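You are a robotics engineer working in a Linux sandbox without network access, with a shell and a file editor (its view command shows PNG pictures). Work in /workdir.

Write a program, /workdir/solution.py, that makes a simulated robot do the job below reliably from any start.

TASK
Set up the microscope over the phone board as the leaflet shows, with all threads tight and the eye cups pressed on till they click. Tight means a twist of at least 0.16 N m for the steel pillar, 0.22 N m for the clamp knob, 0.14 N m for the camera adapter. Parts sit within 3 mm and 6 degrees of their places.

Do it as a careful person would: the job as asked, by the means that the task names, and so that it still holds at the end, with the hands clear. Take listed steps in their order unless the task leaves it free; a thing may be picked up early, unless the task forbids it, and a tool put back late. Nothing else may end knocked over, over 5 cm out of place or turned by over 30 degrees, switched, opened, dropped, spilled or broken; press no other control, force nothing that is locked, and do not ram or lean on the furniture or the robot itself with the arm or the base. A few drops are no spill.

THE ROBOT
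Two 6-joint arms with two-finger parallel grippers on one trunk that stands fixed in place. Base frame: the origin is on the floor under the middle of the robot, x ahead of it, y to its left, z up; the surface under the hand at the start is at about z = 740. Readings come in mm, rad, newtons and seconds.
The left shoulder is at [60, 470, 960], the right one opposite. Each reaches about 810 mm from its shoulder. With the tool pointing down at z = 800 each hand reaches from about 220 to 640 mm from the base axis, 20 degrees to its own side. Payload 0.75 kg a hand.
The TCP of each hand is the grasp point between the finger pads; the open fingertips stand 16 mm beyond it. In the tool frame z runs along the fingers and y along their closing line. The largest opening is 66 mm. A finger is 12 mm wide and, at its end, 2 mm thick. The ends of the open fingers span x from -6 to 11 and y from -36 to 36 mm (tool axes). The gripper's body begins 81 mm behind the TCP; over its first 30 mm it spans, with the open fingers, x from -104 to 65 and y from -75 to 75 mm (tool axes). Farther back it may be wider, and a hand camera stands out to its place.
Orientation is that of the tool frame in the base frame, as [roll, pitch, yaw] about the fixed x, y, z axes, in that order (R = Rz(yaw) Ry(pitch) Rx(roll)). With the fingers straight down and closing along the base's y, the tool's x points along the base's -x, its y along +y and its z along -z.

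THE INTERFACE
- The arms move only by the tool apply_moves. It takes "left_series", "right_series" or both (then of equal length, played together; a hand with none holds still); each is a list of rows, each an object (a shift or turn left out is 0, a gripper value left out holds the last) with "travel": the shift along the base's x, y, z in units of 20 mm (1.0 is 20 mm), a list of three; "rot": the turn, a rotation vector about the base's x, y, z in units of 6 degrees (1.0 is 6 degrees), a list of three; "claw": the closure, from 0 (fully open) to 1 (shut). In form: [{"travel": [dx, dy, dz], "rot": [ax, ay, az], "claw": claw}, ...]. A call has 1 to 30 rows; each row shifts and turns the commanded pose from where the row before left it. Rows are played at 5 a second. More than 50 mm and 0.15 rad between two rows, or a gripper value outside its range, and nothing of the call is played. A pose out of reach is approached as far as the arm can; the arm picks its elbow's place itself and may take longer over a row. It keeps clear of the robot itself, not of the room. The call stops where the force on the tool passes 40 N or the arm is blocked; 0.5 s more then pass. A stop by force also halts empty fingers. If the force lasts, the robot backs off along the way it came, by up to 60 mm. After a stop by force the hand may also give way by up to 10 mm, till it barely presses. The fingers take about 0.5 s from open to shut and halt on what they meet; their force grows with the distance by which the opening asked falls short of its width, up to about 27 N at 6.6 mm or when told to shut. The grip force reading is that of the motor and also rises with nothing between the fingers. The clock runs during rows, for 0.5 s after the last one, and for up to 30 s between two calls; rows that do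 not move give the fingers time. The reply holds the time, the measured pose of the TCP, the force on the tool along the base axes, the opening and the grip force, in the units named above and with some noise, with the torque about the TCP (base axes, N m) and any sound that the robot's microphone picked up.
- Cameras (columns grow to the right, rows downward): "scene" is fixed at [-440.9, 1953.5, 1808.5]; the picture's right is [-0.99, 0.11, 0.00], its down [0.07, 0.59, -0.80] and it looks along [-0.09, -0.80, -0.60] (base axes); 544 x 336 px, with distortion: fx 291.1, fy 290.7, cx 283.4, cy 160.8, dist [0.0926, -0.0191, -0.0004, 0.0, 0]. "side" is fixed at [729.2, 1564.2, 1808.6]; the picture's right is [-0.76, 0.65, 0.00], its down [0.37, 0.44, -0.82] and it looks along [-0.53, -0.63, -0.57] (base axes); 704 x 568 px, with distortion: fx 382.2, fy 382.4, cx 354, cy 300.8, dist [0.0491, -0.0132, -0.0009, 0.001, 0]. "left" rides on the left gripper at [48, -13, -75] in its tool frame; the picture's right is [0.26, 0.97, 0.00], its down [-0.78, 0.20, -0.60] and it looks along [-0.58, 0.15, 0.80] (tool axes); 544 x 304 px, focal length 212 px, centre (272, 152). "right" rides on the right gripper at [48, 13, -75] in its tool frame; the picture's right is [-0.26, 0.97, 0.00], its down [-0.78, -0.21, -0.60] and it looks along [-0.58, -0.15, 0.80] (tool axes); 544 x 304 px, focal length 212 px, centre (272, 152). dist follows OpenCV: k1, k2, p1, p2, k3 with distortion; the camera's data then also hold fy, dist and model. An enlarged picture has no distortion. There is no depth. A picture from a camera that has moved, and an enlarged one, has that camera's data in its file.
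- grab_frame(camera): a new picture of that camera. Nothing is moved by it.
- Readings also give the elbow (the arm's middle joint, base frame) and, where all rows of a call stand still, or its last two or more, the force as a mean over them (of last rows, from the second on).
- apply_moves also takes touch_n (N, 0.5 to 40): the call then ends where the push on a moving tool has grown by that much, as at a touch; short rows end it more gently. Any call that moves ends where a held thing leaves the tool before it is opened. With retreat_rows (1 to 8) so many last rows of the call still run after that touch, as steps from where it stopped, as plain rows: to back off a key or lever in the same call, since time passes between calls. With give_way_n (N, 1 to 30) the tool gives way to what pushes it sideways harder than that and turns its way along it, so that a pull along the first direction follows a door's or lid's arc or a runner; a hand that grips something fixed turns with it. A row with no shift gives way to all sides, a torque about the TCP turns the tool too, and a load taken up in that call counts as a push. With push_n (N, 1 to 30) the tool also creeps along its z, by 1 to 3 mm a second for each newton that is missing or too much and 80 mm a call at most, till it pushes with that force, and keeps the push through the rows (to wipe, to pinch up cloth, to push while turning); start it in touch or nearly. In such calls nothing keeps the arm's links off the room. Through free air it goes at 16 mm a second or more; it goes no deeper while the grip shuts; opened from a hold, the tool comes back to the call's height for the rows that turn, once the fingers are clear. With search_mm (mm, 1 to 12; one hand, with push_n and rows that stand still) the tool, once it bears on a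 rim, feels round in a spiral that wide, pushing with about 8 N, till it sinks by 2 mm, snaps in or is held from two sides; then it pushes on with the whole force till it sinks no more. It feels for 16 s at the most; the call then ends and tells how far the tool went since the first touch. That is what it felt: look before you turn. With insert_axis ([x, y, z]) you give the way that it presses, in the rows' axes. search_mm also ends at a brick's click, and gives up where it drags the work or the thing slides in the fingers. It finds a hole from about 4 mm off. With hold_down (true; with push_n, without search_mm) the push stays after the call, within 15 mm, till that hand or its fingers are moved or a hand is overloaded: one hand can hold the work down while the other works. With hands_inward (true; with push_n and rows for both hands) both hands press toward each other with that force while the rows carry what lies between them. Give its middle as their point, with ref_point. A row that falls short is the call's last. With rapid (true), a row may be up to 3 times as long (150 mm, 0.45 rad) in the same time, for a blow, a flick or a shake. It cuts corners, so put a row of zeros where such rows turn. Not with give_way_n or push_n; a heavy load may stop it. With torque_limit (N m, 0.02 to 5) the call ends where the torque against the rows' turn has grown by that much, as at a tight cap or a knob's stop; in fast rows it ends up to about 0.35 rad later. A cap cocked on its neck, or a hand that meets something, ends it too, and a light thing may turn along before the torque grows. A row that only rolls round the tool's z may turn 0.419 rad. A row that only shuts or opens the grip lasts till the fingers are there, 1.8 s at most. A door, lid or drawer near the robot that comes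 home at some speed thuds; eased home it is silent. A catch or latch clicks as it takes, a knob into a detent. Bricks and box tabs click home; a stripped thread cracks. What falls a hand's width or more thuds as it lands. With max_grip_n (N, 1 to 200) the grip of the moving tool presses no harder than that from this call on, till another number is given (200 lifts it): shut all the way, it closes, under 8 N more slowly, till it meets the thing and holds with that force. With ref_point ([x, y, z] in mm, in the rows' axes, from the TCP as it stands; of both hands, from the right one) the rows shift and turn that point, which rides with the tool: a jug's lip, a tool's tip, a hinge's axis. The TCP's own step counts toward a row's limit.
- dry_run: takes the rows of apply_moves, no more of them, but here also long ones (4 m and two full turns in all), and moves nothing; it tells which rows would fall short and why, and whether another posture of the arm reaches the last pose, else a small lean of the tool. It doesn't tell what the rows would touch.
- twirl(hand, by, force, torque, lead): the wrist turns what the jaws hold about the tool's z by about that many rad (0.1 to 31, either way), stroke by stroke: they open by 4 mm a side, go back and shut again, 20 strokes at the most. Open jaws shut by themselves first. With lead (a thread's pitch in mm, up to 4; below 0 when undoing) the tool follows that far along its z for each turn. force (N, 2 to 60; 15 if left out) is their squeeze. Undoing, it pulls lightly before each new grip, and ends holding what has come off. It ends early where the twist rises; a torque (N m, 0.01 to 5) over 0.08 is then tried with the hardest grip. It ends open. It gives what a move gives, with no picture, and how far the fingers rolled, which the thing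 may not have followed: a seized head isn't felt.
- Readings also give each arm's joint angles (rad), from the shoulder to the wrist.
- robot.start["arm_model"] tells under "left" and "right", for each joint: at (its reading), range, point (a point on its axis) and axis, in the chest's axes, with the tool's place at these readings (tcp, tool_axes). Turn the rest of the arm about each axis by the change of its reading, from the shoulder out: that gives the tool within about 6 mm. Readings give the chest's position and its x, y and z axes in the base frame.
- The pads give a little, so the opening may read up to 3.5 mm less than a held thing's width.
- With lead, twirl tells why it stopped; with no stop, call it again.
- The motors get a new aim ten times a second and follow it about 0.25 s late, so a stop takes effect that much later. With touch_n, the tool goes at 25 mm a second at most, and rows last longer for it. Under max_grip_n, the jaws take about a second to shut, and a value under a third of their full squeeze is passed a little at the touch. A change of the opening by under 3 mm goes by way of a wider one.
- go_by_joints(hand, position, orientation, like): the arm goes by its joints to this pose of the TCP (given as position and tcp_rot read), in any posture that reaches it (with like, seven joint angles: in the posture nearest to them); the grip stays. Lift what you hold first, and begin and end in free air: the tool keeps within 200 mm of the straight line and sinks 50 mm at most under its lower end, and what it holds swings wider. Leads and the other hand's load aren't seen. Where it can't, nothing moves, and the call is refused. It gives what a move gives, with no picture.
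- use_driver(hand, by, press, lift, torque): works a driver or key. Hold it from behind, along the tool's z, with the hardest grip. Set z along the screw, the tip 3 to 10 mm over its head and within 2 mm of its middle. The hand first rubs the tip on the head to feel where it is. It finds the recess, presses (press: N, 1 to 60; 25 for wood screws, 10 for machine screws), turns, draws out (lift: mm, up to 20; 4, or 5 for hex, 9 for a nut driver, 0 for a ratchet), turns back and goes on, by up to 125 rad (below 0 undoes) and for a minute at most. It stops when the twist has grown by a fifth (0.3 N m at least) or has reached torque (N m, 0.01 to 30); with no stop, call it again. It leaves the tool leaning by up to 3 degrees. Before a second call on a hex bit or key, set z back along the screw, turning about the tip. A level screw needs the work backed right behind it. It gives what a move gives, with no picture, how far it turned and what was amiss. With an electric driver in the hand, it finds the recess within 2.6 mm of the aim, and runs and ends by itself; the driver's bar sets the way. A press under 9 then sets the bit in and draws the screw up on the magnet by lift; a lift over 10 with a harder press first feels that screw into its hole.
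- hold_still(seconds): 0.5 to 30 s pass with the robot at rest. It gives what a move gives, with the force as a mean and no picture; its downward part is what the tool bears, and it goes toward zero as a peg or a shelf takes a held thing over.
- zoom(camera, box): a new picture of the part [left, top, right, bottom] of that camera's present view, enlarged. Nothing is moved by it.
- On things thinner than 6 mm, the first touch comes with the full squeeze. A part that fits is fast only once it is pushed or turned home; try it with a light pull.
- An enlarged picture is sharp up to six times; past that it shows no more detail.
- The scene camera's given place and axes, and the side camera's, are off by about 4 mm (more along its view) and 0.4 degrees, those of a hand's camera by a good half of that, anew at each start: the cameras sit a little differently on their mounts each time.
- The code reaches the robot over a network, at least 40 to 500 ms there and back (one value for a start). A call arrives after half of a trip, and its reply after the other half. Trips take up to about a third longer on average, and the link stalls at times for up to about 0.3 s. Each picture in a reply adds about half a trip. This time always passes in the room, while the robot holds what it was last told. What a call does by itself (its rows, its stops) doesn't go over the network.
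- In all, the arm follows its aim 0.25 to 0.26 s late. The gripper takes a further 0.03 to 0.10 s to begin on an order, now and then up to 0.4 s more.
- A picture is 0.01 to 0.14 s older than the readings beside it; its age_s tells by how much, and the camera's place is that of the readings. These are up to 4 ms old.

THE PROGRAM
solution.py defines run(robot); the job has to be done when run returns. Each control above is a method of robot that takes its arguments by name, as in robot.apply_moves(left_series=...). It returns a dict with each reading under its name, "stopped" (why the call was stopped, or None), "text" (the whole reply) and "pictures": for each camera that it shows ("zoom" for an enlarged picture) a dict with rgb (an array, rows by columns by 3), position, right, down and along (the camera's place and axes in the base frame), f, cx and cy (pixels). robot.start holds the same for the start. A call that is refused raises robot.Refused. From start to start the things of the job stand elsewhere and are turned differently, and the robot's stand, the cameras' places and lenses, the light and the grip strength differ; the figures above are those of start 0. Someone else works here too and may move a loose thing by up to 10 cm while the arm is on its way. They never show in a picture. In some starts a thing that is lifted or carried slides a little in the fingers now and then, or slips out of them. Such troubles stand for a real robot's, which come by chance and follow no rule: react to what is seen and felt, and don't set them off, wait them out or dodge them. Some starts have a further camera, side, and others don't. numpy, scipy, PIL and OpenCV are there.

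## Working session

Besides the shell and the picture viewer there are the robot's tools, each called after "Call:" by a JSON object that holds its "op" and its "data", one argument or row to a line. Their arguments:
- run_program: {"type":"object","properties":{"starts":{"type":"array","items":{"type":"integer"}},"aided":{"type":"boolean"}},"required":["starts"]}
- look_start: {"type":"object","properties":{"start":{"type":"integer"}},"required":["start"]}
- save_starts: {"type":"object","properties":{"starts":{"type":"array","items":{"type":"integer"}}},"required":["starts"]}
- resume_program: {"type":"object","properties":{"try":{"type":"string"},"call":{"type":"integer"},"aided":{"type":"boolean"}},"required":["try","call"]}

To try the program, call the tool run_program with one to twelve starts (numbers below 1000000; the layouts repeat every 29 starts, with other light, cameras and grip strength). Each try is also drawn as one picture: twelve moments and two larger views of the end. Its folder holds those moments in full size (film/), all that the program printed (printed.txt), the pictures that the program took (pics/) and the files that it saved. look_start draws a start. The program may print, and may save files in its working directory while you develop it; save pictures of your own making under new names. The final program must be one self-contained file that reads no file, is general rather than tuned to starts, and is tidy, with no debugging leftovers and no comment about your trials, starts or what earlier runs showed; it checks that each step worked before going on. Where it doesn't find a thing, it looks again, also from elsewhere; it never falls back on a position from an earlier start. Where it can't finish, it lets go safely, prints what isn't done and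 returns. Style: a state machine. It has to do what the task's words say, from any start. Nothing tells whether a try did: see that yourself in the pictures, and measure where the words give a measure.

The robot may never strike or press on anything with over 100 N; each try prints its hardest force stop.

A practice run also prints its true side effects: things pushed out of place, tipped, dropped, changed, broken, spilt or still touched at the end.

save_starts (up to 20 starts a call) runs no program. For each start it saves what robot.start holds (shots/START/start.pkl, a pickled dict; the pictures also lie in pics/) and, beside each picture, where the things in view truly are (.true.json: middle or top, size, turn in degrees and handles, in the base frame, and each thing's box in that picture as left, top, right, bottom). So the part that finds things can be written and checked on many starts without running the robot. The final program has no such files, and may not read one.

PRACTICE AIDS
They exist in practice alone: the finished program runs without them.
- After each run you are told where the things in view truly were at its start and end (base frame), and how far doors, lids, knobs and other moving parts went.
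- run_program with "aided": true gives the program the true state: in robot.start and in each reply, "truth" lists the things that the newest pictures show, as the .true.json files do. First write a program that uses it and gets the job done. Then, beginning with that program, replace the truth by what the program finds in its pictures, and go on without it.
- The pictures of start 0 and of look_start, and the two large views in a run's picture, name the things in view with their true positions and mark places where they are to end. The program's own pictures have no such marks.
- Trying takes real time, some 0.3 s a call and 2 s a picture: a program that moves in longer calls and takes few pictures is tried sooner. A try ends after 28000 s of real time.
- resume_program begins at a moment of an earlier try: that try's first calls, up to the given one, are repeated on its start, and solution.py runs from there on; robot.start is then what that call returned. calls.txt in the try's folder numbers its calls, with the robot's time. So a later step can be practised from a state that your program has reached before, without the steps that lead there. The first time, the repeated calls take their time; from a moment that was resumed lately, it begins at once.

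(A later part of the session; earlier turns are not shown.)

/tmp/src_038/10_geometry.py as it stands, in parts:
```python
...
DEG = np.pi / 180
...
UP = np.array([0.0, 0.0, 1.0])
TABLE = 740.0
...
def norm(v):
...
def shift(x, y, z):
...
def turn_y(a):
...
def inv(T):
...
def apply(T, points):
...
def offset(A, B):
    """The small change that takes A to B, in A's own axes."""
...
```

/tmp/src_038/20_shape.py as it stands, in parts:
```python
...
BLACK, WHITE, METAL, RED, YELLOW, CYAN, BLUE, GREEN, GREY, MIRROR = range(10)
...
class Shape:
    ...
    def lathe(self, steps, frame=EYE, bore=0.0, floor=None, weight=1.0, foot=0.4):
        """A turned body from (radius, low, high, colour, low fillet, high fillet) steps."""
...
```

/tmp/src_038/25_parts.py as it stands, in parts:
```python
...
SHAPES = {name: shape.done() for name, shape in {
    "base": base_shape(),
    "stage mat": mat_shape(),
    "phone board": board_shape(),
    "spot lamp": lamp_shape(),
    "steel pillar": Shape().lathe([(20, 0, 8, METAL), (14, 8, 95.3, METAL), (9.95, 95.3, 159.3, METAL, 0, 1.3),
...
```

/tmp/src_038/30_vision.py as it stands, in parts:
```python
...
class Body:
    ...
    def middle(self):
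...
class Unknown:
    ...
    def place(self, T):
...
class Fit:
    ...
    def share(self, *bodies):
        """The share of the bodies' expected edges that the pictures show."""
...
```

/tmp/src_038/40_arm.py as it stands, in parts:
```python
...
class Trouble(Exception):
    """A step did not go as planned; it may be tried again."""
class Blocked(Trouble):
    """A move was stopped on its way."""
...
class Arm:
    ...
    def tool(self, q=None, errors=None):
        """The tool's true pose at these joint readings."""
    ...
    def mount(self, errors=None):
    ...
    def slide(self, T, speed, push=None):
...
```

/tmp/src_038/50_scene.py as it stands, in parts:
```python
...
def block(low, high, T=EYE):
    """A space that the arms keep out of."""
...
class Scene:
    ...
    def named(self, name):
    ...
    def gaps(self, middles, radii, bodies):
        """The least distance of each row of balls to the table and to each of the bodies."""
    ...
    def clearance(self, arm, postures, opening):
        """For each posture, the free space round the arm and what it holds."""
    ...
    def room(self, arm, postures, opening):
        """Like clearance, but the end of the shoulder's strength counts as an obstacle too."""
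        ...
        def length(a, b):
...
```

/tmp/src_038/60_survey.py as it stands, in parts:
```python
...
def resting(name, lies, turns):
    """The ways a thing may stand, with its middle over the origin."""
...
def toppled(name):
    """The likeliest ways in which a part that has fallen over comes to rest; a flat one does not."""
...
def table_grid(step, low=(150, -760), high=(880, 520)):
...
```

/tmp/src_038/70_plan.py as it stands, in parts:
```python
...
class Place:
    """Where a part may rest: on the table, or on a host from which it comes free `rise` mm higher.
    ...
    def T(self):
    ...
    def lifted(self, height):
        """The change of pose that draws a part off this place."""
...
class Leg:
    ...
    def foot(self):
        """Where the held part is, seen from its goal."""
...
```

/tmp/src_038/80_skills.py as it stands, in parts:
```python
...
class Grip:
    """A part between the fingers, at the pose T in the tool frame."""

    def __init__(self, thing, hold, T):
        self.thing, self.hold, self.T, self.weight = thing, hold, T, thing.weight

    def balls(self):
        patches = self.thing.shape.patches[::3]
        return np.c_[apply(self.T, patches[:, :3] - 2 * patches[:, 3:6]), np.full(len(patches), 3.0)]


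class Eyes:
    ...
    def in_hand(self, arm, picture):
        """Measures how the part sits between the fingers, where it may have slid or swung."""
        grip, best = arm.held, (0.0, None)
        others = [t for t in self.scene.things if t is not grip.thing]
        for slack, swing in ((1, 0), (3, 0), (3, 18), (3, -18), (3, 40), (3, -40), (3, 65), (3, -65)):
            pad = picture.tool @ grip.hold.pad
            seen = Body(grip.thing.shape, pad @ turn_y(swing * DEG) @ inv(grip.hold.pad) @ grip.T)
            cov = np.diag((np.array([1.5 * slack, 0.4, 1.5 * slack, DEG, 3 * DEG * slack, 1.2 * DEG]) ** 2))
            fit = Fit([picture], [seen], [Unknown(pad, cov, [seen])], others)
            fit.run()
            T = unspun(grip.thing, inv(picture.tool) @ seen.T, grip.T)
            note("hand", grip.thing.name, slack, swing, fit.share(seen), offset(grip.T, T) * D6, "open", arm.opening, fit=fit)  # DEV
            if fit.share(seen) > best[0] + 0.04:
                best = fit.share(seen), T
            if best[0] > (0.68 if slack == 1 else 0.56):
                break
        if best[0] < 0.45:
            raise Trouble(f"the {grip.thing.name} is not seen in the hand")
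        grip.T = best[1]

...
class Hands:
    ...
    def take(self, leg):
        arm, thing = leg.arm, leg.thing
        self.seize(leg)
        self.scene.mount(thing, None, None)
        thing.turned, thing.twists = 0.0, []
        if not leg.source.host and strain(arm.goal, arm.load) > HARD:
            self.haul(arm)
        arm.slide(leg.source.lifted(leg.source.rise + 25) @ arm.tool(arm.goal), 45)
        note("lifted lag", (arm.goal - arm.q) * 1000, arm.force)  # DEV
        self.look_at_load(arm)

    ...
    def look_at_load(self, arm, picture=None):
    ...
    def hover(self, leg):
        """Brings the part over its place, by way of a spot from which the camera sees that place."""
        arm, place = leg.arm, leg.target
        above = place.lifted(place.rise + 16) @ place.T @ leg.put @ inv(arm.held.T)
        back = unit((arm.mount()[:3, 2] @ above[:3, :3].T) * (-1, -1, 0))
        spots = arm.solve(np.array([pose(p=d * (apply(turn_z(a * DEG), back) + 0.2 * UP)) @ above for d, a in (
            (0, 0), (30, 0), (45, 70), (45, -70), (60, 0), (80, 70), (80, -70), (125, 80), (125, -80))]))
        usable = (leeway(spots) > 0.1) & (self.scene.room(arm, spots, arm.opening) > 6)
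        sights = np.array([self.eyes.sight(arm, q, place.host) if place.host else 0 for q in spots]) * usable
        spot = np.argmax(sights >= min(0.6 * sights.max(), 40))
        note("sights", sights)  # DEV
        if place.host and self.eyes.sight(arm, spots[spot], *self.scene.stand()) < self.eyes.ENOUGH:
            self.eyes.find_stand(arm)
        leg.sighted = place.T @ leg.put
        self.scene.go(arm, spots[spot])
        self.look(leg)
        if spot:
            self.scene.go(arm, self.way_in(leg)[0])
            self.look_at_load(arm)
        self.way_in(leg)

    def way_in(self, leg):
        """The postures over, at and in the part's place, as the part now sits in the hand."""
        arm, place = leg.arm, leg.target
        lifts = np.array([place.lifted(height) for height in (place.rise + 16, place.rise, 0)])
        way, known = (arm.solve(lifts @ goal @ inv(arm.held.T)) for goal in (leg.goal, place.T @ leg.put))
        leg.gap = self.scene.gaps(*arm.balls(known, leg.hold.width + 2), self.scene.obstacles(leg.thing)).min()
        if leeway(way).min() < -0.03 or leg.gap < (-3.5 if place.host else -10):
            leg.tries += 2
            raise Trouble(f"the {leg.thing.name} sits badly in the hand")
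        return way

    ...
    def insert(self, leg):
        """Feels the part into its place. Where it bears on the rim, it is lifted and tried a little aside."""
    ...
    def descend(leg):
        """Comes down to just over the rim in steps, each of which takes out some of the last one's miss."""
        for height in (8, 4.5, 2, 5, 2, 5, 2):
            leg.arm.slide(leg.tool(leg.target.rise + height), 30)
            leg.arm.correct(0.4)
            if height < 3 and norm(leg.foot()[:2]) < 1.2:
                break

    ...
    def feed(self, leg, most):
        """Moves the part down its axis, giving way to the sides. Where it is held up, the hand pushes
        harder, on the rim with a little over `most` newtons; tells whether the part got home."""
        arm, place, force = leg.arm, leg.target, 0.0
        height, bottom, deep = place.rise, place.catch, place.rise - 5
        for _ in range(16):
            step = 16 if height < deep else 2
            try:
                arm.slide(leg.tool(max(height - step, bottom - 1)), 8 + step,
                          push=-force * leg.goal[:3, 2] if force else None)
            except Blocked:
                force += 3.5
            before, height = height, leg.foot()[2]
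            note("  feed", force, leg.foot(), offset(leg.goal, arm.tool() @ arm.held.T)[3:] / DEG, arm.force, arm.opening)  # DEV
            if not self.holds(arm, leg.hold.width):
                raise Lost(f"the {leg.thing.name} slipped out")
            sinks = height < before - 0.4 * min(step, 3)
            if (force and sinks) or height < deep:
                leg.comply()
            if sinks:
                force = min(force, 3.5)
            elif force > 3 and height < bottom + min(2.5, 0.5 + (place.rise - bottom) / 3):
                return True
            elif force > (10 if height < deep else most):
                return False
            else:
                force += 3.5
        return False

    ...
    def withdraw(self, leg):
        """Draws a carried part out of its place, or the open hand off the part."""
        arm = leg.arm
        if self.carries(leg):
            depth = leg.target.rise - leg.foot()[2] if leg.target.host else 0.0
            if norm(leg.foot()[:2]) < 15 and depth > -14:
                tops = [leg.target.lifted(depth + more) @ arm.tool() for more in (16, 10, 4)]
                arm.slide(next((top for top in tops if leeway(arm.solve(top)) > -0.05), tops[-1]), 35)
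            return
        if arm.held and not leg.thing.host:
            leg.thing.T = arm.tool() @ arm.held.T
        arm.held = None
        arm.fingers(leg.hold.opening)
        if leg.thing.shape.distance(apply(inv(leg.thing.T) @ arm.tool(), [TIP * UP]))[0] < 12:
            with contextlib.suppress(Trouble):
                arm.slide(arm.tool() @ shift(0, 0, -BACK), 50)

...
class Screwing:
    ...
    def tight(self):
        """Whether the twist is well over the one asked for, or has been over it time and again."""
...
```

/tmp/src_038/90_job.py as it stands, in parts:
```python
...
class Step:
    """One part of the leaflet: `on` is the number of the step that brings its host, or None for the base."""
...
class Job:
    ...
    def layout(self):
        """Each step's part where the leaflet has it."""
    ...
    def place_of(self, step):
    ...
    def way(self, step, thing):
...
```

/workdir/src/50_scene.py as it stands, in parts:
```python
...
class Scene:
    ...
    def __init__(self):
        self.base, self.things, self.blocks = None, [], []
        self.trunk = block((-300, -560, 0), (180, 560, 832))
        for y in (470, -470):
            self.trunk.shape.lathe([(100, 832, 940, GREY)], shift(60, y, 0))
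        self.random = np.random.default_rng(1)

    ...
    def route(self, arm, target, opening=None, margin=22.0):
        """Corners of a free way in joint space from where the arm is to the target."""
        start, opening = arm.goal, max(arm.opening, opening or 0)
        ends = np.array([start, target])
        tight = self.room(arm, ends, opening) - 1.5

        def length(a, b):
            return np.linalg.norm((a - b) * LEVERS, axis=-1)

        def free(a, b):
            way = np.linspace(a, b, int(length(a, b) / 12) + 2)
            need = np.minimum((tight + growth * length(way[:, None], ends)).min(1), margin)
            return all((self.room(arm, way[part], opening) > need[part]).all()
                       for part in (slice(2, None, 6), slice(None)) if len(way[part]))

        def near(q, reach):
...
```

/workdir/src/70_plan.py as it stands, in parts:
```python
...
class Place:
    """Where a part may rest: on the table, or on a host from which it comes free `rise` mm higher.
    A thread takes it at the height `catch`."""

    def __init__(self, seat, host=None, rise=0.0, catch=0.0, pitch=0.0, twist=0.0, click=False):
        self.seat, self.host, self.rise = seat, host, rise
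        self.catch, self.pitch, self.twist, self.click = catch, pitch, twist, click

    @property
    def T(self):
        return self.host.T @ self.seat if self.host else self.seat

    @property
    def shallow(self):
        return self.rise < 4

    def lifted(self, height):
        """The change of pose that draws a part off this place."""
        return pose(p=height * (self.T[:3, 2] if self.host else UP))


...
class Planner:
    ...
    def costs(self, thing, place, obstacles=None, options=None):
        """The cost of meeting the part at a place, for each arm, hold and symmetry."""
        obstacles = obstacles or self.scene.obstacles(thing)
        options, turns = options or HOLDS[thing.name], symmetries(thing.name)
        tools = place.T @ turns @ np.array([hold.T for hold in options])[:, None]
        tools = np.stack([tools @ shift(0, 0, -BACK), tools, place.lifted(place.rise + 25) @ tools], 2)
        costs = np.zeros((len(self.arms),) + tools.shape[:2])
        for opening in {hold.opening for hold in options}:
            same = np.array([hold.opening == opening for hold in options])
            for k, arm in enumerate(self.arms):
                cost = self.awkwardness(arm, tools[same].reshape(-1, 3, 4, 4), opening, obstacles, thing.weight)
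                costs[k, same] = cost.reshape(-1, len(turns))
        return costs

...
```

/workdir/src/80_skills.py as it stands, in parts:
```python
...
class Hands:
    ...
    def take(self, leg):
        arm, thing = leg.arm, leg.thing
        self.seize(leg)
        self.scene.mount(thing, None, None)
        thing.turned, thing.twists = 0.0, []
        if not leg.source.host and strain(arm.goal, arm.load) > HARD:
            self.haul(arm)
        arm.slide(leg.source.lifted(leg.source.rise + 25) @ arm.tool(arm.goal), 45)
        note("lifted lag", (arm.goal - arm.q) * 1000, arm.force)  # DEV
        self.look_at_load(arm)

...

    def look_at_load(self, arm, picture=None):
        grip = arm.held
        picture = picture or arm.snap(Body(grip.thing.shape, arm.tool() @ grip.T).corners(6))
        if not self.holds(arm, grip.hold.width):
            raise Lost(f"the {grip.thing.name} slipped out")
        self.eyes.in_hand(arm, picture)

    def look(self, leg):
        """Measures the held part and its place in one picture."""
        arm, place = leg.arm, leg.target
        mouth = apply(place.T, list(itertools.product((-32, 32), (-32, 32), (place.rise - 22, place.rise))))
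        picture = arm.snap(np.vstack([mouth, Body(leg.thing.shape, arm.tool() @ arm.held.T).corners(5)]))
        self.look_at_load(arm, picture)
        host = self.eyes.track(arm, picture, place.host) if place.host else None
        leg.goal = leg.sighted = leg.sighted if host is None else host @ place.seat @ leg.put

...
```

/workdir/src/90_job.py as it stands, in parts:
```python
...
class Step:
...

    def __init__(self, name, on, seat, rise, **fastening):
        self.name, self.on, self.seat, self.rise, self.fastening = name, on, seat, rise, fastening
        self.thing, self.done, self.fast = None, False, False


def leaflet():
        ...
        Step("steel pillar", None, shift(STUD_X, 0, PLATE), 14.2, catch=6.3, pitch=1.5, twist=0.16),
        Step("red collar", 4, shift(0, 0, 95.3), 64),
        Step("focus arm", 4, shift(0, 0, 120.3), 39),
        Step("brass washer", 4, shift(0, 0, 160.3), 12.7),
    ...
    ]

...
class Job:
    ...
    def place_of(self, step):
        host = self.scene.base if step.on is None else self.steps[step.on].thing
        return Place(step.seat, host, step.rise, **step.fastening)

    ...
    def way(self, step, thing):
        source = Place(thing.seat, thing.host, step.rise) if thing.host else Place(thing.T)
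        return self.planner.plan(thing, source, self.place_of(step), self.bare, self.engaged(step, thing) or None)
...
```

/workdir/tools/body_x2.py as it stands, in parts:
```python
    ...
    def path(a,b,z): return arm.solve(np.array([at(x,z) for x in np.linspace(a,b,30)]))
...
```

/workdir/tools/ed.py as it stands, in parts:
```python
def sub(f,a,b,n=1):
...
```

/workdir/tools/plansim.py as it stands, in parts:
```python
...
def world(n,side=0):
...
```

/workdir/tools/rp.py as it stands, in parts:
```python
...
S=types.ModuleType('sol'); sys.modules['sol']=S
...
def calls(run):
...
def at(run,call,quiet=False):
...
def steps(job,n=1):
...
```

```bash
cd /workdir; cat > /tmp/a.py <<'E'
from rp import *
job=at('038_3',264); sc=job.scene; leg=job.leg; arm=leg.arm
print(job.state, leg.target.T[:3,3], arm.goal, arm.aim, arm.q)
for t in sc.things: print(t.name,t.middle.round())
orig=S.Arm.follow
def f(self,postures,*a,**k):
    P=np.array(postures); print(len(P)); 
    cl=sc.clearance(self,P,self.opening)
    for q,c in list(zip(P,cl))[::2]: print(q,self.tool(q)[:3,3].round(),'%.0f'%c)
    return orig(self,postures,*a,**k)
S.Arm.follow=f
steps(job)
C=calls('038_start3'); print(C[265][2]['text'][:700])
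E
tools/py /tmp/a.py | cut -c1-350
```

```text
hover [ 588. -562.  740.] [ 0.95  0.47  1.78 -1.15  0.67 -0.57] [ 0.95  0.44  1.77 -1.15  0.67 -0.57] [ 0.95  0.47  1.79 -1.15  0.67 -0.56]
base [517. -64. 757.]
leaflet [813. -37. 871.]
microscope head [ 498. -345.  804.]
focus arm [623. 144. 760.]
steel pillar [683.   6. 827.]
stage mat [503. -64. 763.]
blue camera [ 394. -271.  767.]
lamp holder [ 567. -379.  749.]
clamp knob [351. 337. 751.]
eyepiece [364.  -4. 765.]
eye cup [ 444. -437.  749.]
spot lamp [302. -80. 747.]
red collar [440. 193. 752.]
eyepiece [ 522. -510.  765.]
eye cup [303.   4. 748.]
spot lamp [ 310. -356.  748.]
camera adapter [ 468. -224.  757.]
brass washer [ 673. -189.  742.]
phone board [504. -80. 773.]
board rest [454. 282. 746.]
50
[ 0.93  0.47  1.77 -1.17  0.61 -0.55] [ 460. -116.  877.] 50
[ 0.89  0.48  1.75 -1.16  0.57 -0.55] [ 473. -118.  878.] 50
[ 0.83  0.51  1.74 -0.98  0.63 -0.64] [ 479. -154.  852.] 36
[ 0.77  0.56  1.72 -0.77  0.72 -0.74] [ 475. -193.  821.] 16
[ 0.71  0.6   1.7  -0.56  0.8  -0.83] [ 461. -223.  793.] -4
[ 0.65  0.64  1.68 -0.35  0.87 -0.93] [ 442. -245.  770.] -13
[ 0.59  0.68  1.66 -0.14  0.95 -1.03] [ 420. -256.  752.] -30
[ 0.53  0.72  1.65  0.07  1.03 -1.12] [ 400. -258.  741.] -41
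[ 0.47  0.76  1.63  0.27  1.11 -1.22] [ 385. -251.  737.] -44
[ 0.41  0.8   1.61  0.47  1.19 -1.31] [ 378. -240.  740.] -39
[ 0.35  0.83  1.6   0.67  1.26 -1.4 ] [ 379. -227.  748.] -26
[ 0.3   0.87  1.58  0.86  1.33 -1.49] [ 390. -215.  761.] -35
[ 0.24  0.91  1.56  1.04  1.4  -1.58] [ 409. -208.  777.] -37
[ 0.19  0.94  1.55  1.23  1.47 -1.67] [ 434. -208.  795.] -38
[ 0.14  0.98  1.53  1.4   1.54 -1.75] [ 464. -216.  813.] -41
[ 0.09  1.01  1.52  1.57  1.6  -1.83] [ 495. -232.  831.] -42
[ 0.04  1.04  1.5   1.74  1.67 -1.91] [ 526. -256.  847.] -40
[-0.01  1.07  1.49  1.9   1.73 -1.98] [ 554. -289.  862.] -31
[-0.05  1.1   1.48  2.06  1.79 -2.06] [ 577. -327.  874.] -40
[-0.09  1.13  1.47  2.19  1.84 -2.12] [ 593. -364.  882.] -46
[-0.12  1.14  1.45  2.19  1.84 -2.14] [ 597. -378.  879.] -40
[-0.23  1.18  1.37  2.02  1.77 -2.21] [ 602. -416.  853.] -16
[-0.35  1.22  1.28  1.84  1.7  -2.28] [ 602. -464.  820.] -54
[-0.46  1.25  1.2   1.66  1.63 -2.36] [ 596. -516.  786.] -111
[-0.56  1.28  1.13  1.51  1.57 -2.41] [ 585. -562.  757.] -138
In the state 'hover': the right arm was stopped: stopped in row 23 (right hand): the arm was blocked (hand on something outside); the commanded pose is now the measured one.
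time_s: 473.0
left_position: [297.8, 430.8, 1079.7]
left_tcp_rot: [-3.136, 0.0, -3.135]
left_wrist_force: [-0.1, 0.4, 0.3]
left_moment: [0.01, 0.02, -0.01]
left_grip_width: 41.6
left_grip_force: 0.1
left_joint angles: [0.161, -0.387, 0.0, 1.895, 0.005, 1.635, 0.166]
left_elbow: [1.4, 479.4, 1261.3]
right_position: [385.9, -220.0, 756.6]
right_tcp_rot: [2.472, 0.316, -1.852]
right_wrist_force: [1.8, 0.9, 2.3]
right_moment: [0.05, 0.07, -0.05]
right_grip_width: 1.6
right_grip_force: 32.9
right_joint angles: [0.374, 0.808, 0.0, 1.578, 0.642, 1.26, -1.393]
right_elbow: [300.5, -376.5, 1124.8]
right joints allow a turn about the tool's z of: [4.363, -1.571]
the right wrist leant on something, up 
```

```bash
cd /workdir; cat tools/plansim.py tools/ps.sh tools/ed.py; cat tools/smoke.py | head -60
```

```text
"""plansim.py LAYOUTS: plans all legs on the true layouts, without the robot"""
import sys; sys.path.insert(0,'/workdir/tools')
from data import *
from truth import things
def world(n,side=0):
    job=Job(FakeRobot(n)); sc=job.scene; out=[]
    for t in things(n):
        if t['name'] not in SHAPES: continue
        name=t['name']; c=np.array(t['centre']); yaw=t['yaw']*DEG+(np.pi/2 if name in('stage mat','phone board','focus arm','microscope head') else 0)
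        T=turn_z(yaw)@(LYING[side] if name=='spot lamp' else shift(0,0,12*(name=='phone board')))
        T=shift(*(c-apply(T,SHAPES[name].middle))[:2],TABLE)@T; out.append(Thing(name,T))
        if name=='phone board': out.append(Thing('board rest',T@shift(0,0,-12)))
    pts=np.vstack([apply(t.T,t.shape.patches[::5,:3])*(1,1,0)+(0,0,745) for t in out])
    best=[(518,-65),(455,-108),(520,-60),(515,-63),(520,-70),(520,-63),(516,-98),(520,-66),(470,-135),(462,-107),(500,-80),(474,-58),(505,-72),(518,-65),(466,-165),(518,-65),(467,-65),(518,-65),(467,-116),(516,-75)][n]
    sc.base=Thing('base',shift(*best,TABLE)); sc.things=[sc.base,Thing('leaflet',shift(max(best[0]+208,pts[abs(pts[:,1]-best[1]-65)<220,0].max()+20),best[1]+65,TABLE))]+out
    sc.blocks=[block((-200,best[1]-760,0),(1200,best[1]-557,1600))]
    cells=table_grid(18,(max(best[0]-270,185)+40,best[1]-520),(760,best[1]+480)).reshape(-1,3)
    job.bare=cells[sc.gaps(cells[:,None]+5*UP,0.0,sc.things)[1:].min(0)>36]
    for a in job.rig.arms: a.goal=a.home
    return job
def simulate(job,verbose=False):
    text=[]; last={}
    S.note=lambda *a,**k: last.update(a=a)
    while True:
        try:
            state=job.plan()
            if state=='clear': state=job.clear()
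            if state=="plan": continue
            if state=="align": job.alignments=9; continue
        except Trouble as e:
            t=job.step.thing=job.step.thing or [t for t in job.scene.named(job.step.name) if not t.host][0]; P=job.planner; text.append('FAIL(%s %s src %.0f tgt %.0f)'%(t.name,t.middle[:2].astype(int),P.costs(t,Place(t.T)).min(),P.costs(t,job.place_of(job.step)).min())); job.scene.mount(job.step.thing,job.place_of(job.step).host,job.step.seat); job.step.done=True; continue
        except (ValueError,IndexError): job.scene.things.append(Thing([s for s in job.steps if not s.done][0].name,shift(400,-300,TABLE))); continue
        if state=='finish': return text
        leg=job.leg; a=last['a']; extra=''
        if leg.target.twist:
            leg.arm.held=Grip(leg.thing,leg.hold,inv(leg.hold.T))
            try: leg.goal=leg.target.T@leg.put; s=Screwing(job.hands,leg); extra='/%d'%((s.high-s.low)/DEG)
            except Trouble: extra='/NONE'
            leg.arm.held=None
        text.append(('*' if 'aside for' in str(a) else '')+'%s:%s%d%s%s'%(leg.thing.name.split()[-1][:4],leg.arm.name[0],leg.hold.tilt,extra,'' if max(a[10],a[12])<5.5 else '(%.0f,%.0f)'%(a[10],a[12])))
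        if leg.target.host: job.scene.mount(leg.thing,leg.target.host,leg.target.seat)
        else: leg.thing.T=leg.target.T; job.scene.mount(leg.thing,None,None)
        job.step.done=leg.target.seat is job.step.seat
        if len(text)>60: return text+['LOOP']
if __name__=='__main__':
    for n in eval(sys.argv[1]):
        job=world(n); t=time.time(); text=simulate(job); print(n,job.scene.base.T[:2,3].astype(int),len(text),'%.0fs'%(time.time()-t),' '.join(text),flush=True)
cd /workdir; (python3 tools/plansim.py 'range(0,10)' > /tmp/p0.txt 2>&1 &  python3 tools/plansim.py 'range(10,20)' > /tmp/p1.txt 2>&1; wait); cat /tmp/p0.txt /tmp/p1.txt
def sub(f,a,b,n=1):
    import glob
    f=glob.glob(f'/workdir/src/{f}*')[0] if not f.startswith('/') else f
    s=open(f).read(); assert a in s,(f,a); open(f,'w').write(s.replace(a,b,n))
"""smoke.py RUN: advances each saved state of a run once, offline, to catch crashes"""
from rp import *
import time,traceback,io,contextlib
run=sys.argv[1]; every=int(sys.argv[2]) if len(sys.argv)>2 else 1
fs=sorted(glob.glob('/workdir/runs/%s/state_*'%run.replace('_','_start'))); seen={}
for f in fs:
    c,tag=re.search(r'state_(\d+)_(.*)\.pkl',f).groups(); seen[tag]=seen.get(tag,0)+1
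    if tag in('find_base','calibrate','survey') or (seen[tag]-1)%every: continue
    job=at(run,int(c),True); job=S.restore(open(f,'rb').read())
    try:
        with contextlib.redirect_stdout(io.StringIO()): steps(job,1)
    except Exception: print(c,tag,traceback.format_exc()[-400:])
print(seen)
```

```bash
cd /workdir; cat > /tmp/e.py <<'E'
from ed import sub
# D
sub('50','''        self.trunk = block((-300, -560, 0), (180, 560, 832))
        for y in (470, -470):
            self.trunk.shape.lathe([(100, 832, 940, GREY)], shift(60, y, 0))''','''        self.trunk = block((-300, -570, 0), (188, 570, 840))
        for y in (470, -470):
            self.trunk.shape.lathe([(116, 840, 945, GREY)], shift(60, y, 0))''')
sub('50','''        tight = self.room(arm, ends, opening) - 1.5
''','''        tight = self.room(arm, ends, opening) - 1.5
        if tight[1] < -8:
            raise Trouble(f"there is no room for the {arm.name} arm where it is to go")
''')
sub('50','''            need = np.minimum((tight + growth * length(way[:, None], ends)).min(1), margin)
''','''            away = length(way[:, None], ends)
            need = np.maximum(tight + growth * away, np.minimum(tight + 0.2 * away, -4)).min(1).clip(max=margin)
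''')
# B
sub('70','''    """Where a part may rest: on the table, or on a host from which it comes free `rise` mm higher.
    A thread takes it at the height `catch`."""

    def __init__(self, seat, host=None, rise=0.0, catch=0.0, pitch=0.0, twist=0.0, click=False):
        self.seat, self.host, self.rise = seat, host, rise
''','''    """Where a part may rest: on the table, or on a host from which it comes free `rise` mm higher,
    but for a thin `tip`. A thread takes it at the height `catch`."""

    def __init__(self, seat, host=None, rise=0.0, tip=0.0, catch=0.0, pitch=0.0, twist=0.0, click=False):
        self.seat, self.host, self.rise, self.over = seat, host, rise, rise + tip + 16
''')
sub('70','place.lifted(place.rise + 25) @ tools','place.lifted(place.over + 9) @ tools')
sub('80','leg.source.lifted(leg.source.rise + 25)','leg.source.lifted(leg.source.over + 9)')
sub('80','above = place.lifted(place.rise + 16)','above = place.lifted(place.over)')
sub('80','for height in (place.rise + 16, place.rise, 0)','for height in (place.over, place.rise, 0)')
sub('80','''            leg.arm.slide(leg.tool(leg.target.rise + height), 30)
''','''            leg.arm.slide(leg.tool(leg.target.rise + height), 30)
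            if norm(leg.foot()[:2]) > 7:
                raise Blocked(f"something holds the {leg.thing.name} back")
''')
sub('80','''            sinks = height < before - 0.4 * min(step, 3)
''','''            if height < bottom - 5 or norm(offset(leg.sighted, leg.goal)[:2]) > 10:
                raise Blocked(f"the {leg.thing.name} has missed its place")
            sinks = height < before - 0.4 * min(step, 3)
''')
sub('80','''            depth = leg.target.rise - leg.foot()[2] if leg.target.host else 0.0
            if norm(leg.foot()[:2]) < 15 and depth > -14:
                tops = [leg.target.lifted(depth + more) @ arm.tool() for more in (16, 10, 4)]
''','''            depth = leg.target.over - leg.foot()[2] if leg.target.host else 16.0
            if norm(leg.foot()[:2]) < 35 and depth > 2:
                tops = [leg.target.lifted(depth - less) @ arm.tool() for less in (0, 6, 12)]
''')
sub('90','Step("red collar", 4, shift(0, 0, 95.3), 64)','Step("red collar", 4, shift(0, 0, 95.3), 64, tip=13.7)')
sub('90','Step("focus arm", 4, shift(0, 0, 120.3), 39)','Step("focus arm", 4, shift(0, 0, 120.3), 39, tip=13.7)')
sub('90','source = Place(thing.seat, thing.host, step.rise) if','source = Place(thing.seat, thing.host, step.rise, **step.fastening) if')
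sub('90','''    def __init__(self, name, on, seat, rise, **fastening):
        self.name, self.on, self.seat, self.rise, self.fastening = name, on, seat, rise, fastening''','''    def __init__(self, name, on, seat, rise, **fit):
        self.name, self.on, self.seat, self.rise, self.fit = name, on, seat, rise, fit''')
sub('90','**step.fastening','**step.fit',9)
# C
sub('80','''    """A part between the fingers, at the pose T in the tool frame."""

    def __init__(self, thing, hold, T):
        self.thing, self.hold, self.T, self.weight = thing, hold, T, thing.weight
''','''    """A part between the fingers, at the pose T in the tool frame; `first` is where it was first seen there."""

    def __init__(self, thing, hold, T):
        self.thing, self.hold, self.T, self.first, self.weight = thing, hold, T, None, thing.weight
''')
sub('80','''        grip, best = arm.held, (0.0, None)
''','''        grip, best = arm.held, (0.0, None)
        start = grip.T if grip.first is None else grip.first
''')
sub('80','''inv(grip.hold.pad) @ grip.T)
            cov''','''inv(grip.hold.pad) @ start)
            cov''')
sub('80','''            if fit.share(seen) > best[0] + 0.04:
                best = fit.share(seen), T
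''','''            merit = fit.share(seen) - abs(swing) / 400
            if merit > best[0] + 0.04 and fit.support[id(seen)][1] > 0.4 * expected and fit.surprise < 4.5:
                best = merit, T
''')
E
tools/py /tmp/e.py; sed -n '/def in_hand/,/grip.T = best/p' src/80_skills.py; grep -h ' hand ' runs/03[678]*/notes.txt | awk '{for(i=1;i<=NF;i++) if($i=="3" && $(i+1) ~ /^-?[0-9]+$/) {print; break}}' | sed 's/  */ /g' | cut -c1-150 | head -70
```

```text
    def in_hand(self, arm, picture):
        """Measures how the part sits between the fingers, where it may have slid or swung."""
        grip, best = arm.held, (0.0, None)
        start = grip.T if grip.first is None else grip.first
        others = [t for t in self.scene.things if t is not grip.thing]
        for slack, swing in ((1, 0), (3, 0), (3, 18), (3, -18), (3, 40), (3, -40), (3, 65), (3, -65)):
            pad = picture.tool @ grip.hold.pad
            seen = Body(grip.thing.shape, pad @ turn_y(swing * DEG) @ inv(grip.hold.pad) @ start)
            cov = np.diag((np.array([1.5 * slack, 0.4, 1.5 * slack, DEG, 3 * DEG * slack, 1.2 * DEG]) ** 2))
            fit = Fit([picture], [seen], [Unknown(pad, cov, [seen])], others)
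            fit.run()
            T = unspun(grip.thing, inv(picture.tool) @ seen.T, grip.T)
            note("hand", grip.thing.name, slack, swing, fit.share(seen), offset(grip.T, T) * D6, "open", arm.opening, fit=fit)  # DEV
            merit = fit.share(seen) - abs(swing) / 400
            if merit > best[0] + 0.04 and fit.support[id(seen)][1] > 0.4 * expected and fit.surprise < 4.5:
                best = merit, T
            if best[0] > (0.68 if slack == 1 else 0.56):
                break
        if best[0] < 0.45:
            raise Trouble(f"the {grip.thing.name} is not seen in the hand")
        grip.T = best[1]
[291 553s cpu75] f087 hand spot lamp 3 0 0.72 [ 0.49 5.61 -0.06 5.32 -0.56 0.4 ] open 12.50
[112 212s cpu35] f043 hand microscope head 3 0 0.63 [-0.42 -0.23 0.87 -0.24 0.29 -0.28] open 25.40
[115 218s cpu36] f045 hand microscope head 3 0 0.64 [ 0.71 -0.41 -0.12 -0.31 -0.42 0.27] open 25.40
[290 473s cpu66] f087 hand spot lamp 3 0 0.48 [ 0.89 -14.82 -4.53 -25.17 -1.77 -0.3 ] open 14.20
[290 473s cpu66] f088 hand spot lamp 3 18 0.31 [ 0.22 -2.49 -2.08 7.86 -0.62 -0.27] open 14.20
[290 473s cpu66] f089 hand spot lamp 3 -18 0.57 [ 0.59 -12.73 3.89 -27.82 -1.71 0.1 ] open 14.20
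[293 479s cpu67] f091 hand spot lamp 3 0 0.52 [-0.16 0.94 -0.22 2.29 -0.03 -0.17] open 14.50
[293 479s cpu67] f092 hand spot lamp 3 18 0.57 [ 0.58 6.75 0.56 15.24 -1.48 -1. ] open 14.50
[302 488s cpu67] f095 hand spot lamp 3 0 0.68 [ 1.21 7. 1.32 10.77 -1.73 -1.09] open 14.40
[257 485s cpu112] f094 hand spot lamp 3 0 0.66 [-0.34 -0.89 -0.01 -0.68 0.73 -0.59] open 12.70
[980 1686s cpu164] f203 hand microscope head 3 0 0.43 [ 0.4 9.45 -2.55 5.63 -0.14 -1.22] open 25.30
[980 1686s cpu164] f204 hand microscope head 3 18 0.26 [ -2.71 -55.34 8.12 -29.52 1.08 -1.62] open 25.30
[980 1686s cpu164] f205 hand microscope head 3 -18 0.68 [-0.39 29.02 3.07 15.53 0.57 -3.78] open 25.30
[228 409s cpu64] f073 hand spot lamp 3 0 0.60 [ 1.28 -3.62 0.38 -8.27 -3.24 -1.09] open 14.00
[719 1253s cpu114] f146 hand clamp knob 3 0 0.66 [ 1.16 -0.34 -0.47 -1.2 -0.58 0. ] open 38.30
[112 216s cpu38] f044 hand microscope head 3 0 0.66 [ 0.14 -0.13 0.82 -0.15 0.08 -0.17] open 25.50
[115 222s cpu38] f046 hand microscope head 3 0 0.64 [ 0.73 0.53 -0.54 0.32 -0.72 -0.25] open 25.50
[401 647s cpu79] f111 hand steel pillar 3 0 0.81 [ 46.93 -1.17 0.93 -0.48 -18.53 0. ] open 19.50
[676 1083s cpu95] f153 hand focus arm 3 0 0.31 [ 0.53 2.02 -1.52 8.77 0.5 0.64] open 28.60
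[676 1083s cpu95] f154 hand focus arm 3 18 0.84 [-1.82 12.35 -9.4 29.01 3.81 -0.2 ] open 28.60
[1122 1790s cpu138] f228 hand camera adapter 3 0 0.64 [-0.08 -0.47 -0.02 -0.79 0.15 -0. ] open 28.10
[1060 1994s cpu124] f190 hand blue camera 3 0 0.87 [ 3.52 -0.33 -19.76 -0.24 4.28 0. ] open 36.10
[244 520s cpu96] f073 hand spot lamp 3 0 0.52 [-0.27 11.22 1.23 16.97 0.79 -1.51] open 12.50
[244 520s cpu96] f074 hand spot lamp 3 18 0.61 [-0.43 8.96 6.29 19.5 2.02 -1.13] open 12.50
[250 535s cpu99] f079 hand spot lamp 3 0 0.62 [-0.29 -0.89 -1.63 -3.21 1.11 0.29] open 12.50
[270 567s cpu104] f083 hand spot lamp 3 0 0.34 [ 0.38 -1.04 -0.23 2.36 -0.47 -0.17] open 14.50
[270 567s cpu104] f084 hand spot lamp 3 18 0.35 [ 0.33 1.52 -1.71 16.08 -0.23 -0.02] open 14.50
[270 567s cpu104] f085 hand spot lamp 3 -18 0.58 [ 0.11 -9.05 3.14 -20.59 -0.66 -0.22] open 14.50
[273 574s cpu104] f087 hand spot lamp 3 0 0.55 [ 0.18 1.19 0.19 2.09 -0.42 -0.34] open 14.40
[273 574s cpu104] f088 hand spot lamp 3 18 0.56 [ 0.36 2.05 0.2 3.92 -0.82 -0.63] open 14.40
[273 574s cpu104] f089 hand spot lamp 3 -18 0.52 [-0.33 -4.77 -0.52 -9.04 -0.05 0.06] open 14.40
[273 574s cpu104] f090 hand spot lamp 3 40 0.37 [ 0.61 17.23 2.88 40.08 -0.13 -0.45] open 14.40
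[273 574s cpu104] f091 hand spot lamp 3 -40 0.38 [ -0.03 -10.03 1.19 -22.02 0.15 0.02] open 14.40
[273 574s cpu104] f092 hand spot lamp 3 65 0.42 [ 0.85 19.4 3.92 53.23 -0.79 -1. ] open 14.40
[273 574s cpu105] f093 hand spot lamp 3 -65 0.09 [ 0.37 -24.72 15.63 -74.91 -0.71 0.48] open 14.40
[282 585s cpu105] f096 hand spot lamp 3 0 0.58 [ 0.11 1.4 -0.33 4.8 -0.52 -0.16] open 14.10
[293 598s cpu105] f099 hand spot lamp 3 0 0.59 [ 0.08 0.99 -0.17 2.82 -0.46 -0.18] open 14.00
[302 609s cpu106] f102 hand spot lamp 3 0 0.63 [ 0.19 1.15 -0.14 3.04 -0.61 -0.18] open 14.00
[315 623s cpu106] f105 hand spot lamp 3 0 0.64 [ 0.26 1.89 -0.14 4.29 -0.7 -0.09] open 14.10
[328 638s cpu107] f108 hand spot lamp 3 0 0.66 [ 0.24 1.57 -0.38 4.41 -0.77 0.05] open 14.00
[337 649s cpu107] f111 hand spot lamp 3 0 0.74 [ 1.05 6.84 1.22 8.91 -1.32 -0.34] open 13.90
[694 1282s cpu131] f166 hand focus arm 3 0 0.85 [ -0.52 -9.07 -7.15 -22.41 1.04 0.49] open 29.20
[608 1154s cpu172] f129 hand focus arm 3 0 0.59 [ 5.8 -1.12 -27.59 -0.19 -0.38 -1.02] open 32.60
[199 414s cpu145] f076 hand spot lamp 3 0 0.58 [ 1.04 -5.16 -0.99 -7.76 -2.85 -0.67] open 13.70
[181 365s cpu133] f066 hand spot lamp 3 0 0.62 [ 0.24 0.64 2.09 3.73 -0.26 0.57] open 12.40
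[185 376s cpu134] f068 hand spot lamp 3 0 0.67 [-0.36 -4.66 0.4 -4.18 0.18 0.41] open 12.40
[195 386s cpu135] f071 hand spot lamp 3 0 0.65 [-0.23 -1.77 0.29 -1.21 -0.06 0.24] open 12.30
[351 650s cpu153] f097 hand spot lamp 3 0 0.68 [-0.27 -4.83 0.4 -4.85 -0. 0.04] open 12.70
[354 658s cpu153] f099 hand spot lamp 3 0 0.70 [ 0.18 4.49 0.07 4.04 -0.08 -0.06] open 12.70
[115 232s cpu131] f042 hand microscope head 3 0 0.62 [ 0.46 -0.32 0.79 -0.28 0. -0.21] open 25.50
[118 238s cpu131] f044 hand microscope head 3 0 0.64 [ 0.71 0.56 -0.58 0.32 -0.73 -0.21] open 25.50
[248 426s cpu143] f073 hand phone board 3 0 0.41 [-0.06 1.36 -0.52 -1.58 -0.15 -0.08] open 24.70
[248 426s cpu143] f074 hand phone board 3 18 0.41 [-0.04 1.37 -0.42 -1.25 -0.14 -0.13] open 24.70
[248 426s cpu143] f075 hand phone board 3 -18 0.42 [-0.08 1.36 -0.64 -1.89 -0.16 -0.05] open 24.70
[248 426s cpu143] f076 hand phone board 3 40 0.40 [ 0.02 1.66 3.06 5.39 -0.36 0.13] open 24.70
[248 426s cpu143] f077 hand phone board 3 -40 0.27 [ -0.1 4.35 0.66 -32. -0.09 -0.07] open 24.70
[248 426s cpu143] f078 hand phone board 3 65 0.17 [-0.02 12.3 -0.64 52.02 0.22 -0.13] open 24.70
[248 426s cpu143] f079 hand phone board 3 -65 0.20 [ -0.11 9.7 1.5 -50.18 -0.2 -0.08] open 24.70
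[254 432s cpu144] f083 hand phone board 3 0 0.44 [-0.1 1.88 -0.51 -3.08 -0.03 0.22] open 24.70
[254 432s cpu145] f084 hand phone board 3 18 0.43 [-0.15 1.23 -0.78 -0.9 0.12 -0.2 ] open 24.70
[254 432s cpu145] f085 hand phone board 3 -18 0.44 [-0.11 1.88 -0.59 -3.4 -0.01 0.27] open 24.70
[254 432s cpu145] f086 hand phone board 3 40 0.35 [-0. 2.03 3.15 5.01 -0.21 0.37] open 24.70
[254 432s cpu145] f087 hand phone board 3 -40 0.37 [ -0.18 6.98 8.76 -31.03 -0.05 0.17] open 24.70
[254 432s cpu145] f088 hand phone board 3 65 0.70 [-0.06 -6.23 3.96 98.01 0.17 0.14] open 24.70
[959 1809s cpu205] f171 hand microscope head 3 0 0.67 [-0.37 -0.26 0.32 -0.04 0.28 0.39] open 25.50
```

```bash
cd /workdir; cat > /tmp/e.py <<'E'
from ed import sub
sub('80','''            merit = fit.share(seen) - abs(swing) / 400
            if merit > best[0] + 0.04 and fit.support[id(seen)][1] > 0.4 * expected and fit.surprise < 4.5:
                best = merit, T
''','''            merit = fit.share(seen) - 0.3 * max(norm(offset(grip.T, T)[3:]) - 0.6, 0)
            if merit > best[0] + 0.04:
                best = merit, T
''')
sub('80','''        if best[0] < 0.45:
            raise Trouble(f"the {grip.thing.name} is not seen in the hand")
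        grip.T = best[1]
''','''        if best[0] < 0.45:
            return False
        change = offset(start, best[1])
        if grip.first is None or norm(change[:3]) > 3 or norm(change[3:]) > 4 * DEG:
            grip.first = best[1]
        grip.T = best[1]
        return True
''')
sub('80','''"""Measures how the part sits between the fingers, where it may have slid or swung."""''','''"""Measures how the part sits between the fingers, where it may have slid or swung; tells
        whether it was seen."""''')
sub('80','''    def look_at_load(self, arm, picture=None):
        grip = arm.held
''','''    def look_at_load(self, leg, picture=None):
        arm, grip = leg.arm, leg.arm.held
''')
sub('80','''        self.eyes.in_hand(arm, picture)
''','''        if not self.eyes.in_hand(arm, picture) and leg.target.host:
            raise Trouble(f"the {grip.thing.name} is not seen in the hand")
''')
sub('80','self.look_at_load(arm)','self.look_at_load(leg)',9)
sub('80','self.look_at_load(arm, picture)','self.look_at_load(leg, picture)',9)
E
tools/py /tmp/e.py; sed -i "s/    if state.leg: state.leg.__dict__.setdefault('gap', 0.0).*/    for s in state.steps: s.fit = leaflet()[state.steps.index(s)].fit\n    for a in state.rig.arms:\n        if a.held: a.held.__dict__.setdefault('first', None)\n    if state.leg:\n        for p in (state.leg.source, state.leg.target): p.__dict__.setdefault('over', p.rise + 16)\n    for k, v in (('shaken', False),): state.__dict__.setdefault(k, v)\n    state.scene.trunk = Scene().trunk/" tools/harness.py; sed -n '/^def restore/,/return state/p' tools/harness.py
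cat > tools/rests.py <<'E'
"""rests.py: is there a plan from every rest of every part?"""
import sys; sys.path.insert(0,'/workdir/tools')
from plansim import *
S.note=lambda *a,**k: None
def lies(name):
    shape=SHAPES[name]; middle=shape.patches[:,:3].mean(0)
    out=list(toppled(name))
    if not out: out=[shift(0,0,shape.high[2])@turn_y(np.pi)]
    return out
job=world(0); sc=job.scene; built=job.layout()
names=[s.name for s in job.steps]
for k,step in enumerate(job.steps):
    if k in (3,13,15): 
        continue
    job=world(0); sc=job.scene
    for s in job.steps[:k]:
        t=[t for t in sc.named(s.name) if not t.host][0]; s.thing=t; sc.mount(t,job.place_of(s).host,s.seat); s.done=True
    step=job.steps[k]; thing=[t for t in sc.named(step.name) if not t.host][0]
    sc.things=[t for t in sc.things if t is thing or t.host or t.name in('base','leaflet')]
    cells=table_grid(18,(290,-580),(760,400)).reshape(-1,3); job.bare=cells[sc.gaps(cells[:,None]+5*UP,0.0,[t for t in sc.things if t is not thing])[1:].min(0)>36]
    for i,T in enumerate(lies(step.name)):
        res=[]
        for yaw,xy in ((0,(400,-300)),(100,(450,150)),(200,(600,-330)),(290,(330,-60))):
            thing.T=shift(*xy,TABLE)@resting(step.name,[T],[yaw])[0]
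            c,leg=job.way(step,thing); res.append('%5.1f%s'%(c,'' if leg.target.host else '*'))
        print(step.name,i,'up',T[2,:3].round(2),'h %.0f'%apply(T,SHAPES[step.name].middle)[2],' '.join(res),flush=True)
E
time python3 tools/rests.py
```

```text
def restore(data=None):
    Dev.count, state = Unpacker(io.BytesIO(data or zlib.decompress(base64.b64decode(STATE)))).load()
    for t in state.scene.things: t.weight = WEIGHTS.get(t.name, 0.3)
    for s in state.steps: s.fit = leaflet()[state.steps.index(s)].fit
    for a in state.rig.arms:
        if a.held: a.held.__dict__.setdefault('first', None)
    if state.leg:
        for p in (state.leg.source, state.leg.target): p.__dict__.setdefault('over', p.rise + 16)
    for k, v in (('shaken', False),): state.__dict__.setdefault(k, v)
    state.scene.trunk = Scene().trunk
    return state
stage mat 0 up [-0.  0. -1.] h 5   inf   inf   inf   inf
phone board 0 up [-0.  0. -1.] h 2   inf   inf   inf   inf
spot lamp 0 up [0.04 1.   0.06] h 8  13.9  16.0  13.8  15.3
spot lamp 1 up [ 0.04 -1.    0.06] h 8   4.3   6.6   4.9   5.1
spot lamp 2 up [0.51 0.86 0.08] h 11  14.9  25.8*  21.1  15.2
spot lamp 3 up [ 0.51 -0.86  0.08] h 11   4.6   9.8  11.6   5.3
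spot lamp 4 up [0.99 0.   0.1 ] h 13   3.8  15.1   inf   3.8
spot lamp 5 up [0.84 0.54 0.08] h 13  14.2  19.0  14.5  13.6
spot lamp 6 up [ 0.84 -0.54  0.08] h 13   4.9  14.9  15.6   6.0
steel pillar 0 up [ 0.    1.   -0.07] h 15   6.6  14.0*  13.3*  14.2*
red collar 0 up [-0.  0. -1.] h 12  14.9*  15.3*  14.9*  15.0*
red collar 1 up [-0.79  0.61 -0.  ] h 18   2.0  10.6*   2.1   2.4
focus arm 0 up [ 0.06  0.   -1.  ] h 18   inf   inf   inf   inf
focus arm 1 up [-0.09 -0.51  0.86] h 31   1.5   7.2*   6.6*   7.3*
focus arm 2 up [0. 1. 0.] h 35  13.2*   inf  14.3*   inf
focus arm 3 up [-0. -1.  0.] h 35  13.6*  13.4*  14.7*   inf
focus arm 4 up [-1.  0.  0.] h 71   inf   7.3*   3.3   1.4
brass washer 0 up [-0.  0. -1.] h 2   inf   inf   inf   inf
clamp knob 0 up [-0.  0. -1.] h 11  21.7*  22.5*  21.7*  21.9*
clamp knob 1 up [0.   0.77 0.63] h 15   6.6  13.6*   6.6   6.6
clamp knob 2 up [-0.56  0.83  0.  ] h 20   6.6  13.3*   6.6   8.5
microscope head 0 up [0.96 0.   0.26] h 29   6.3*   6.6*  11.2*   5.9*
microscope head 1 up [0.84 0.43 0.34] h 34   6.1*   9.1*   8.3*   6.1*
microscope head 2 up [ 0.76 -0.55  0.35] h 36   2.1   7.2   8.3*   5.7*
microscope head 3 up [-1.  0.  0.] h 42   inf   8.5*   3.1   3.1
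microscope head 4 up [-0.58  0.81  0.  ] h 42   6.2*   6.6*   6.4*   6.6*
microscope head 5 up [-0.58 -0.81 -0.  ] h 42   inf   6.6*   1.2   inf
microscope head 6 up [0.51 0.8  0.33] h 38   5.6*   8.9*   6.5*   6.7*
camera adapter 0 up [-0.  0. -1.] h 17  17.5*  18.0*  17.5*  17.7*
camera adapter 1 up [-1.   -0.08  0.  ] h 15   7.0  11.9*   6.3   5.1
blue camera 0 up [0.83 0.56 0.  ] h 19   3.1  11.7*  11.1*  10.4*
blue camera 1 up [-0.  0. -1.] h 27  13.3*  14.0*  13.3*  13.5*
eyepiece 0 up [ 0.71 -0.71  0.01] h 15   2.0   4.6  12.0*   4.5
eyepiece 1 up [-0.  0. -1.] h 25  14.3*  14.9*  14.3*  14.4*
eye cup 0 up [-0.  0. -1.] h 8  18.9*  19.4*  18.9*  19.1*
eye cup 1 up [-0.99  0.    0.16] h 18   1.9   3.4   2.5   1.3
real	4m45.733s
user	6m36.520s
sys	0m9.171s
```

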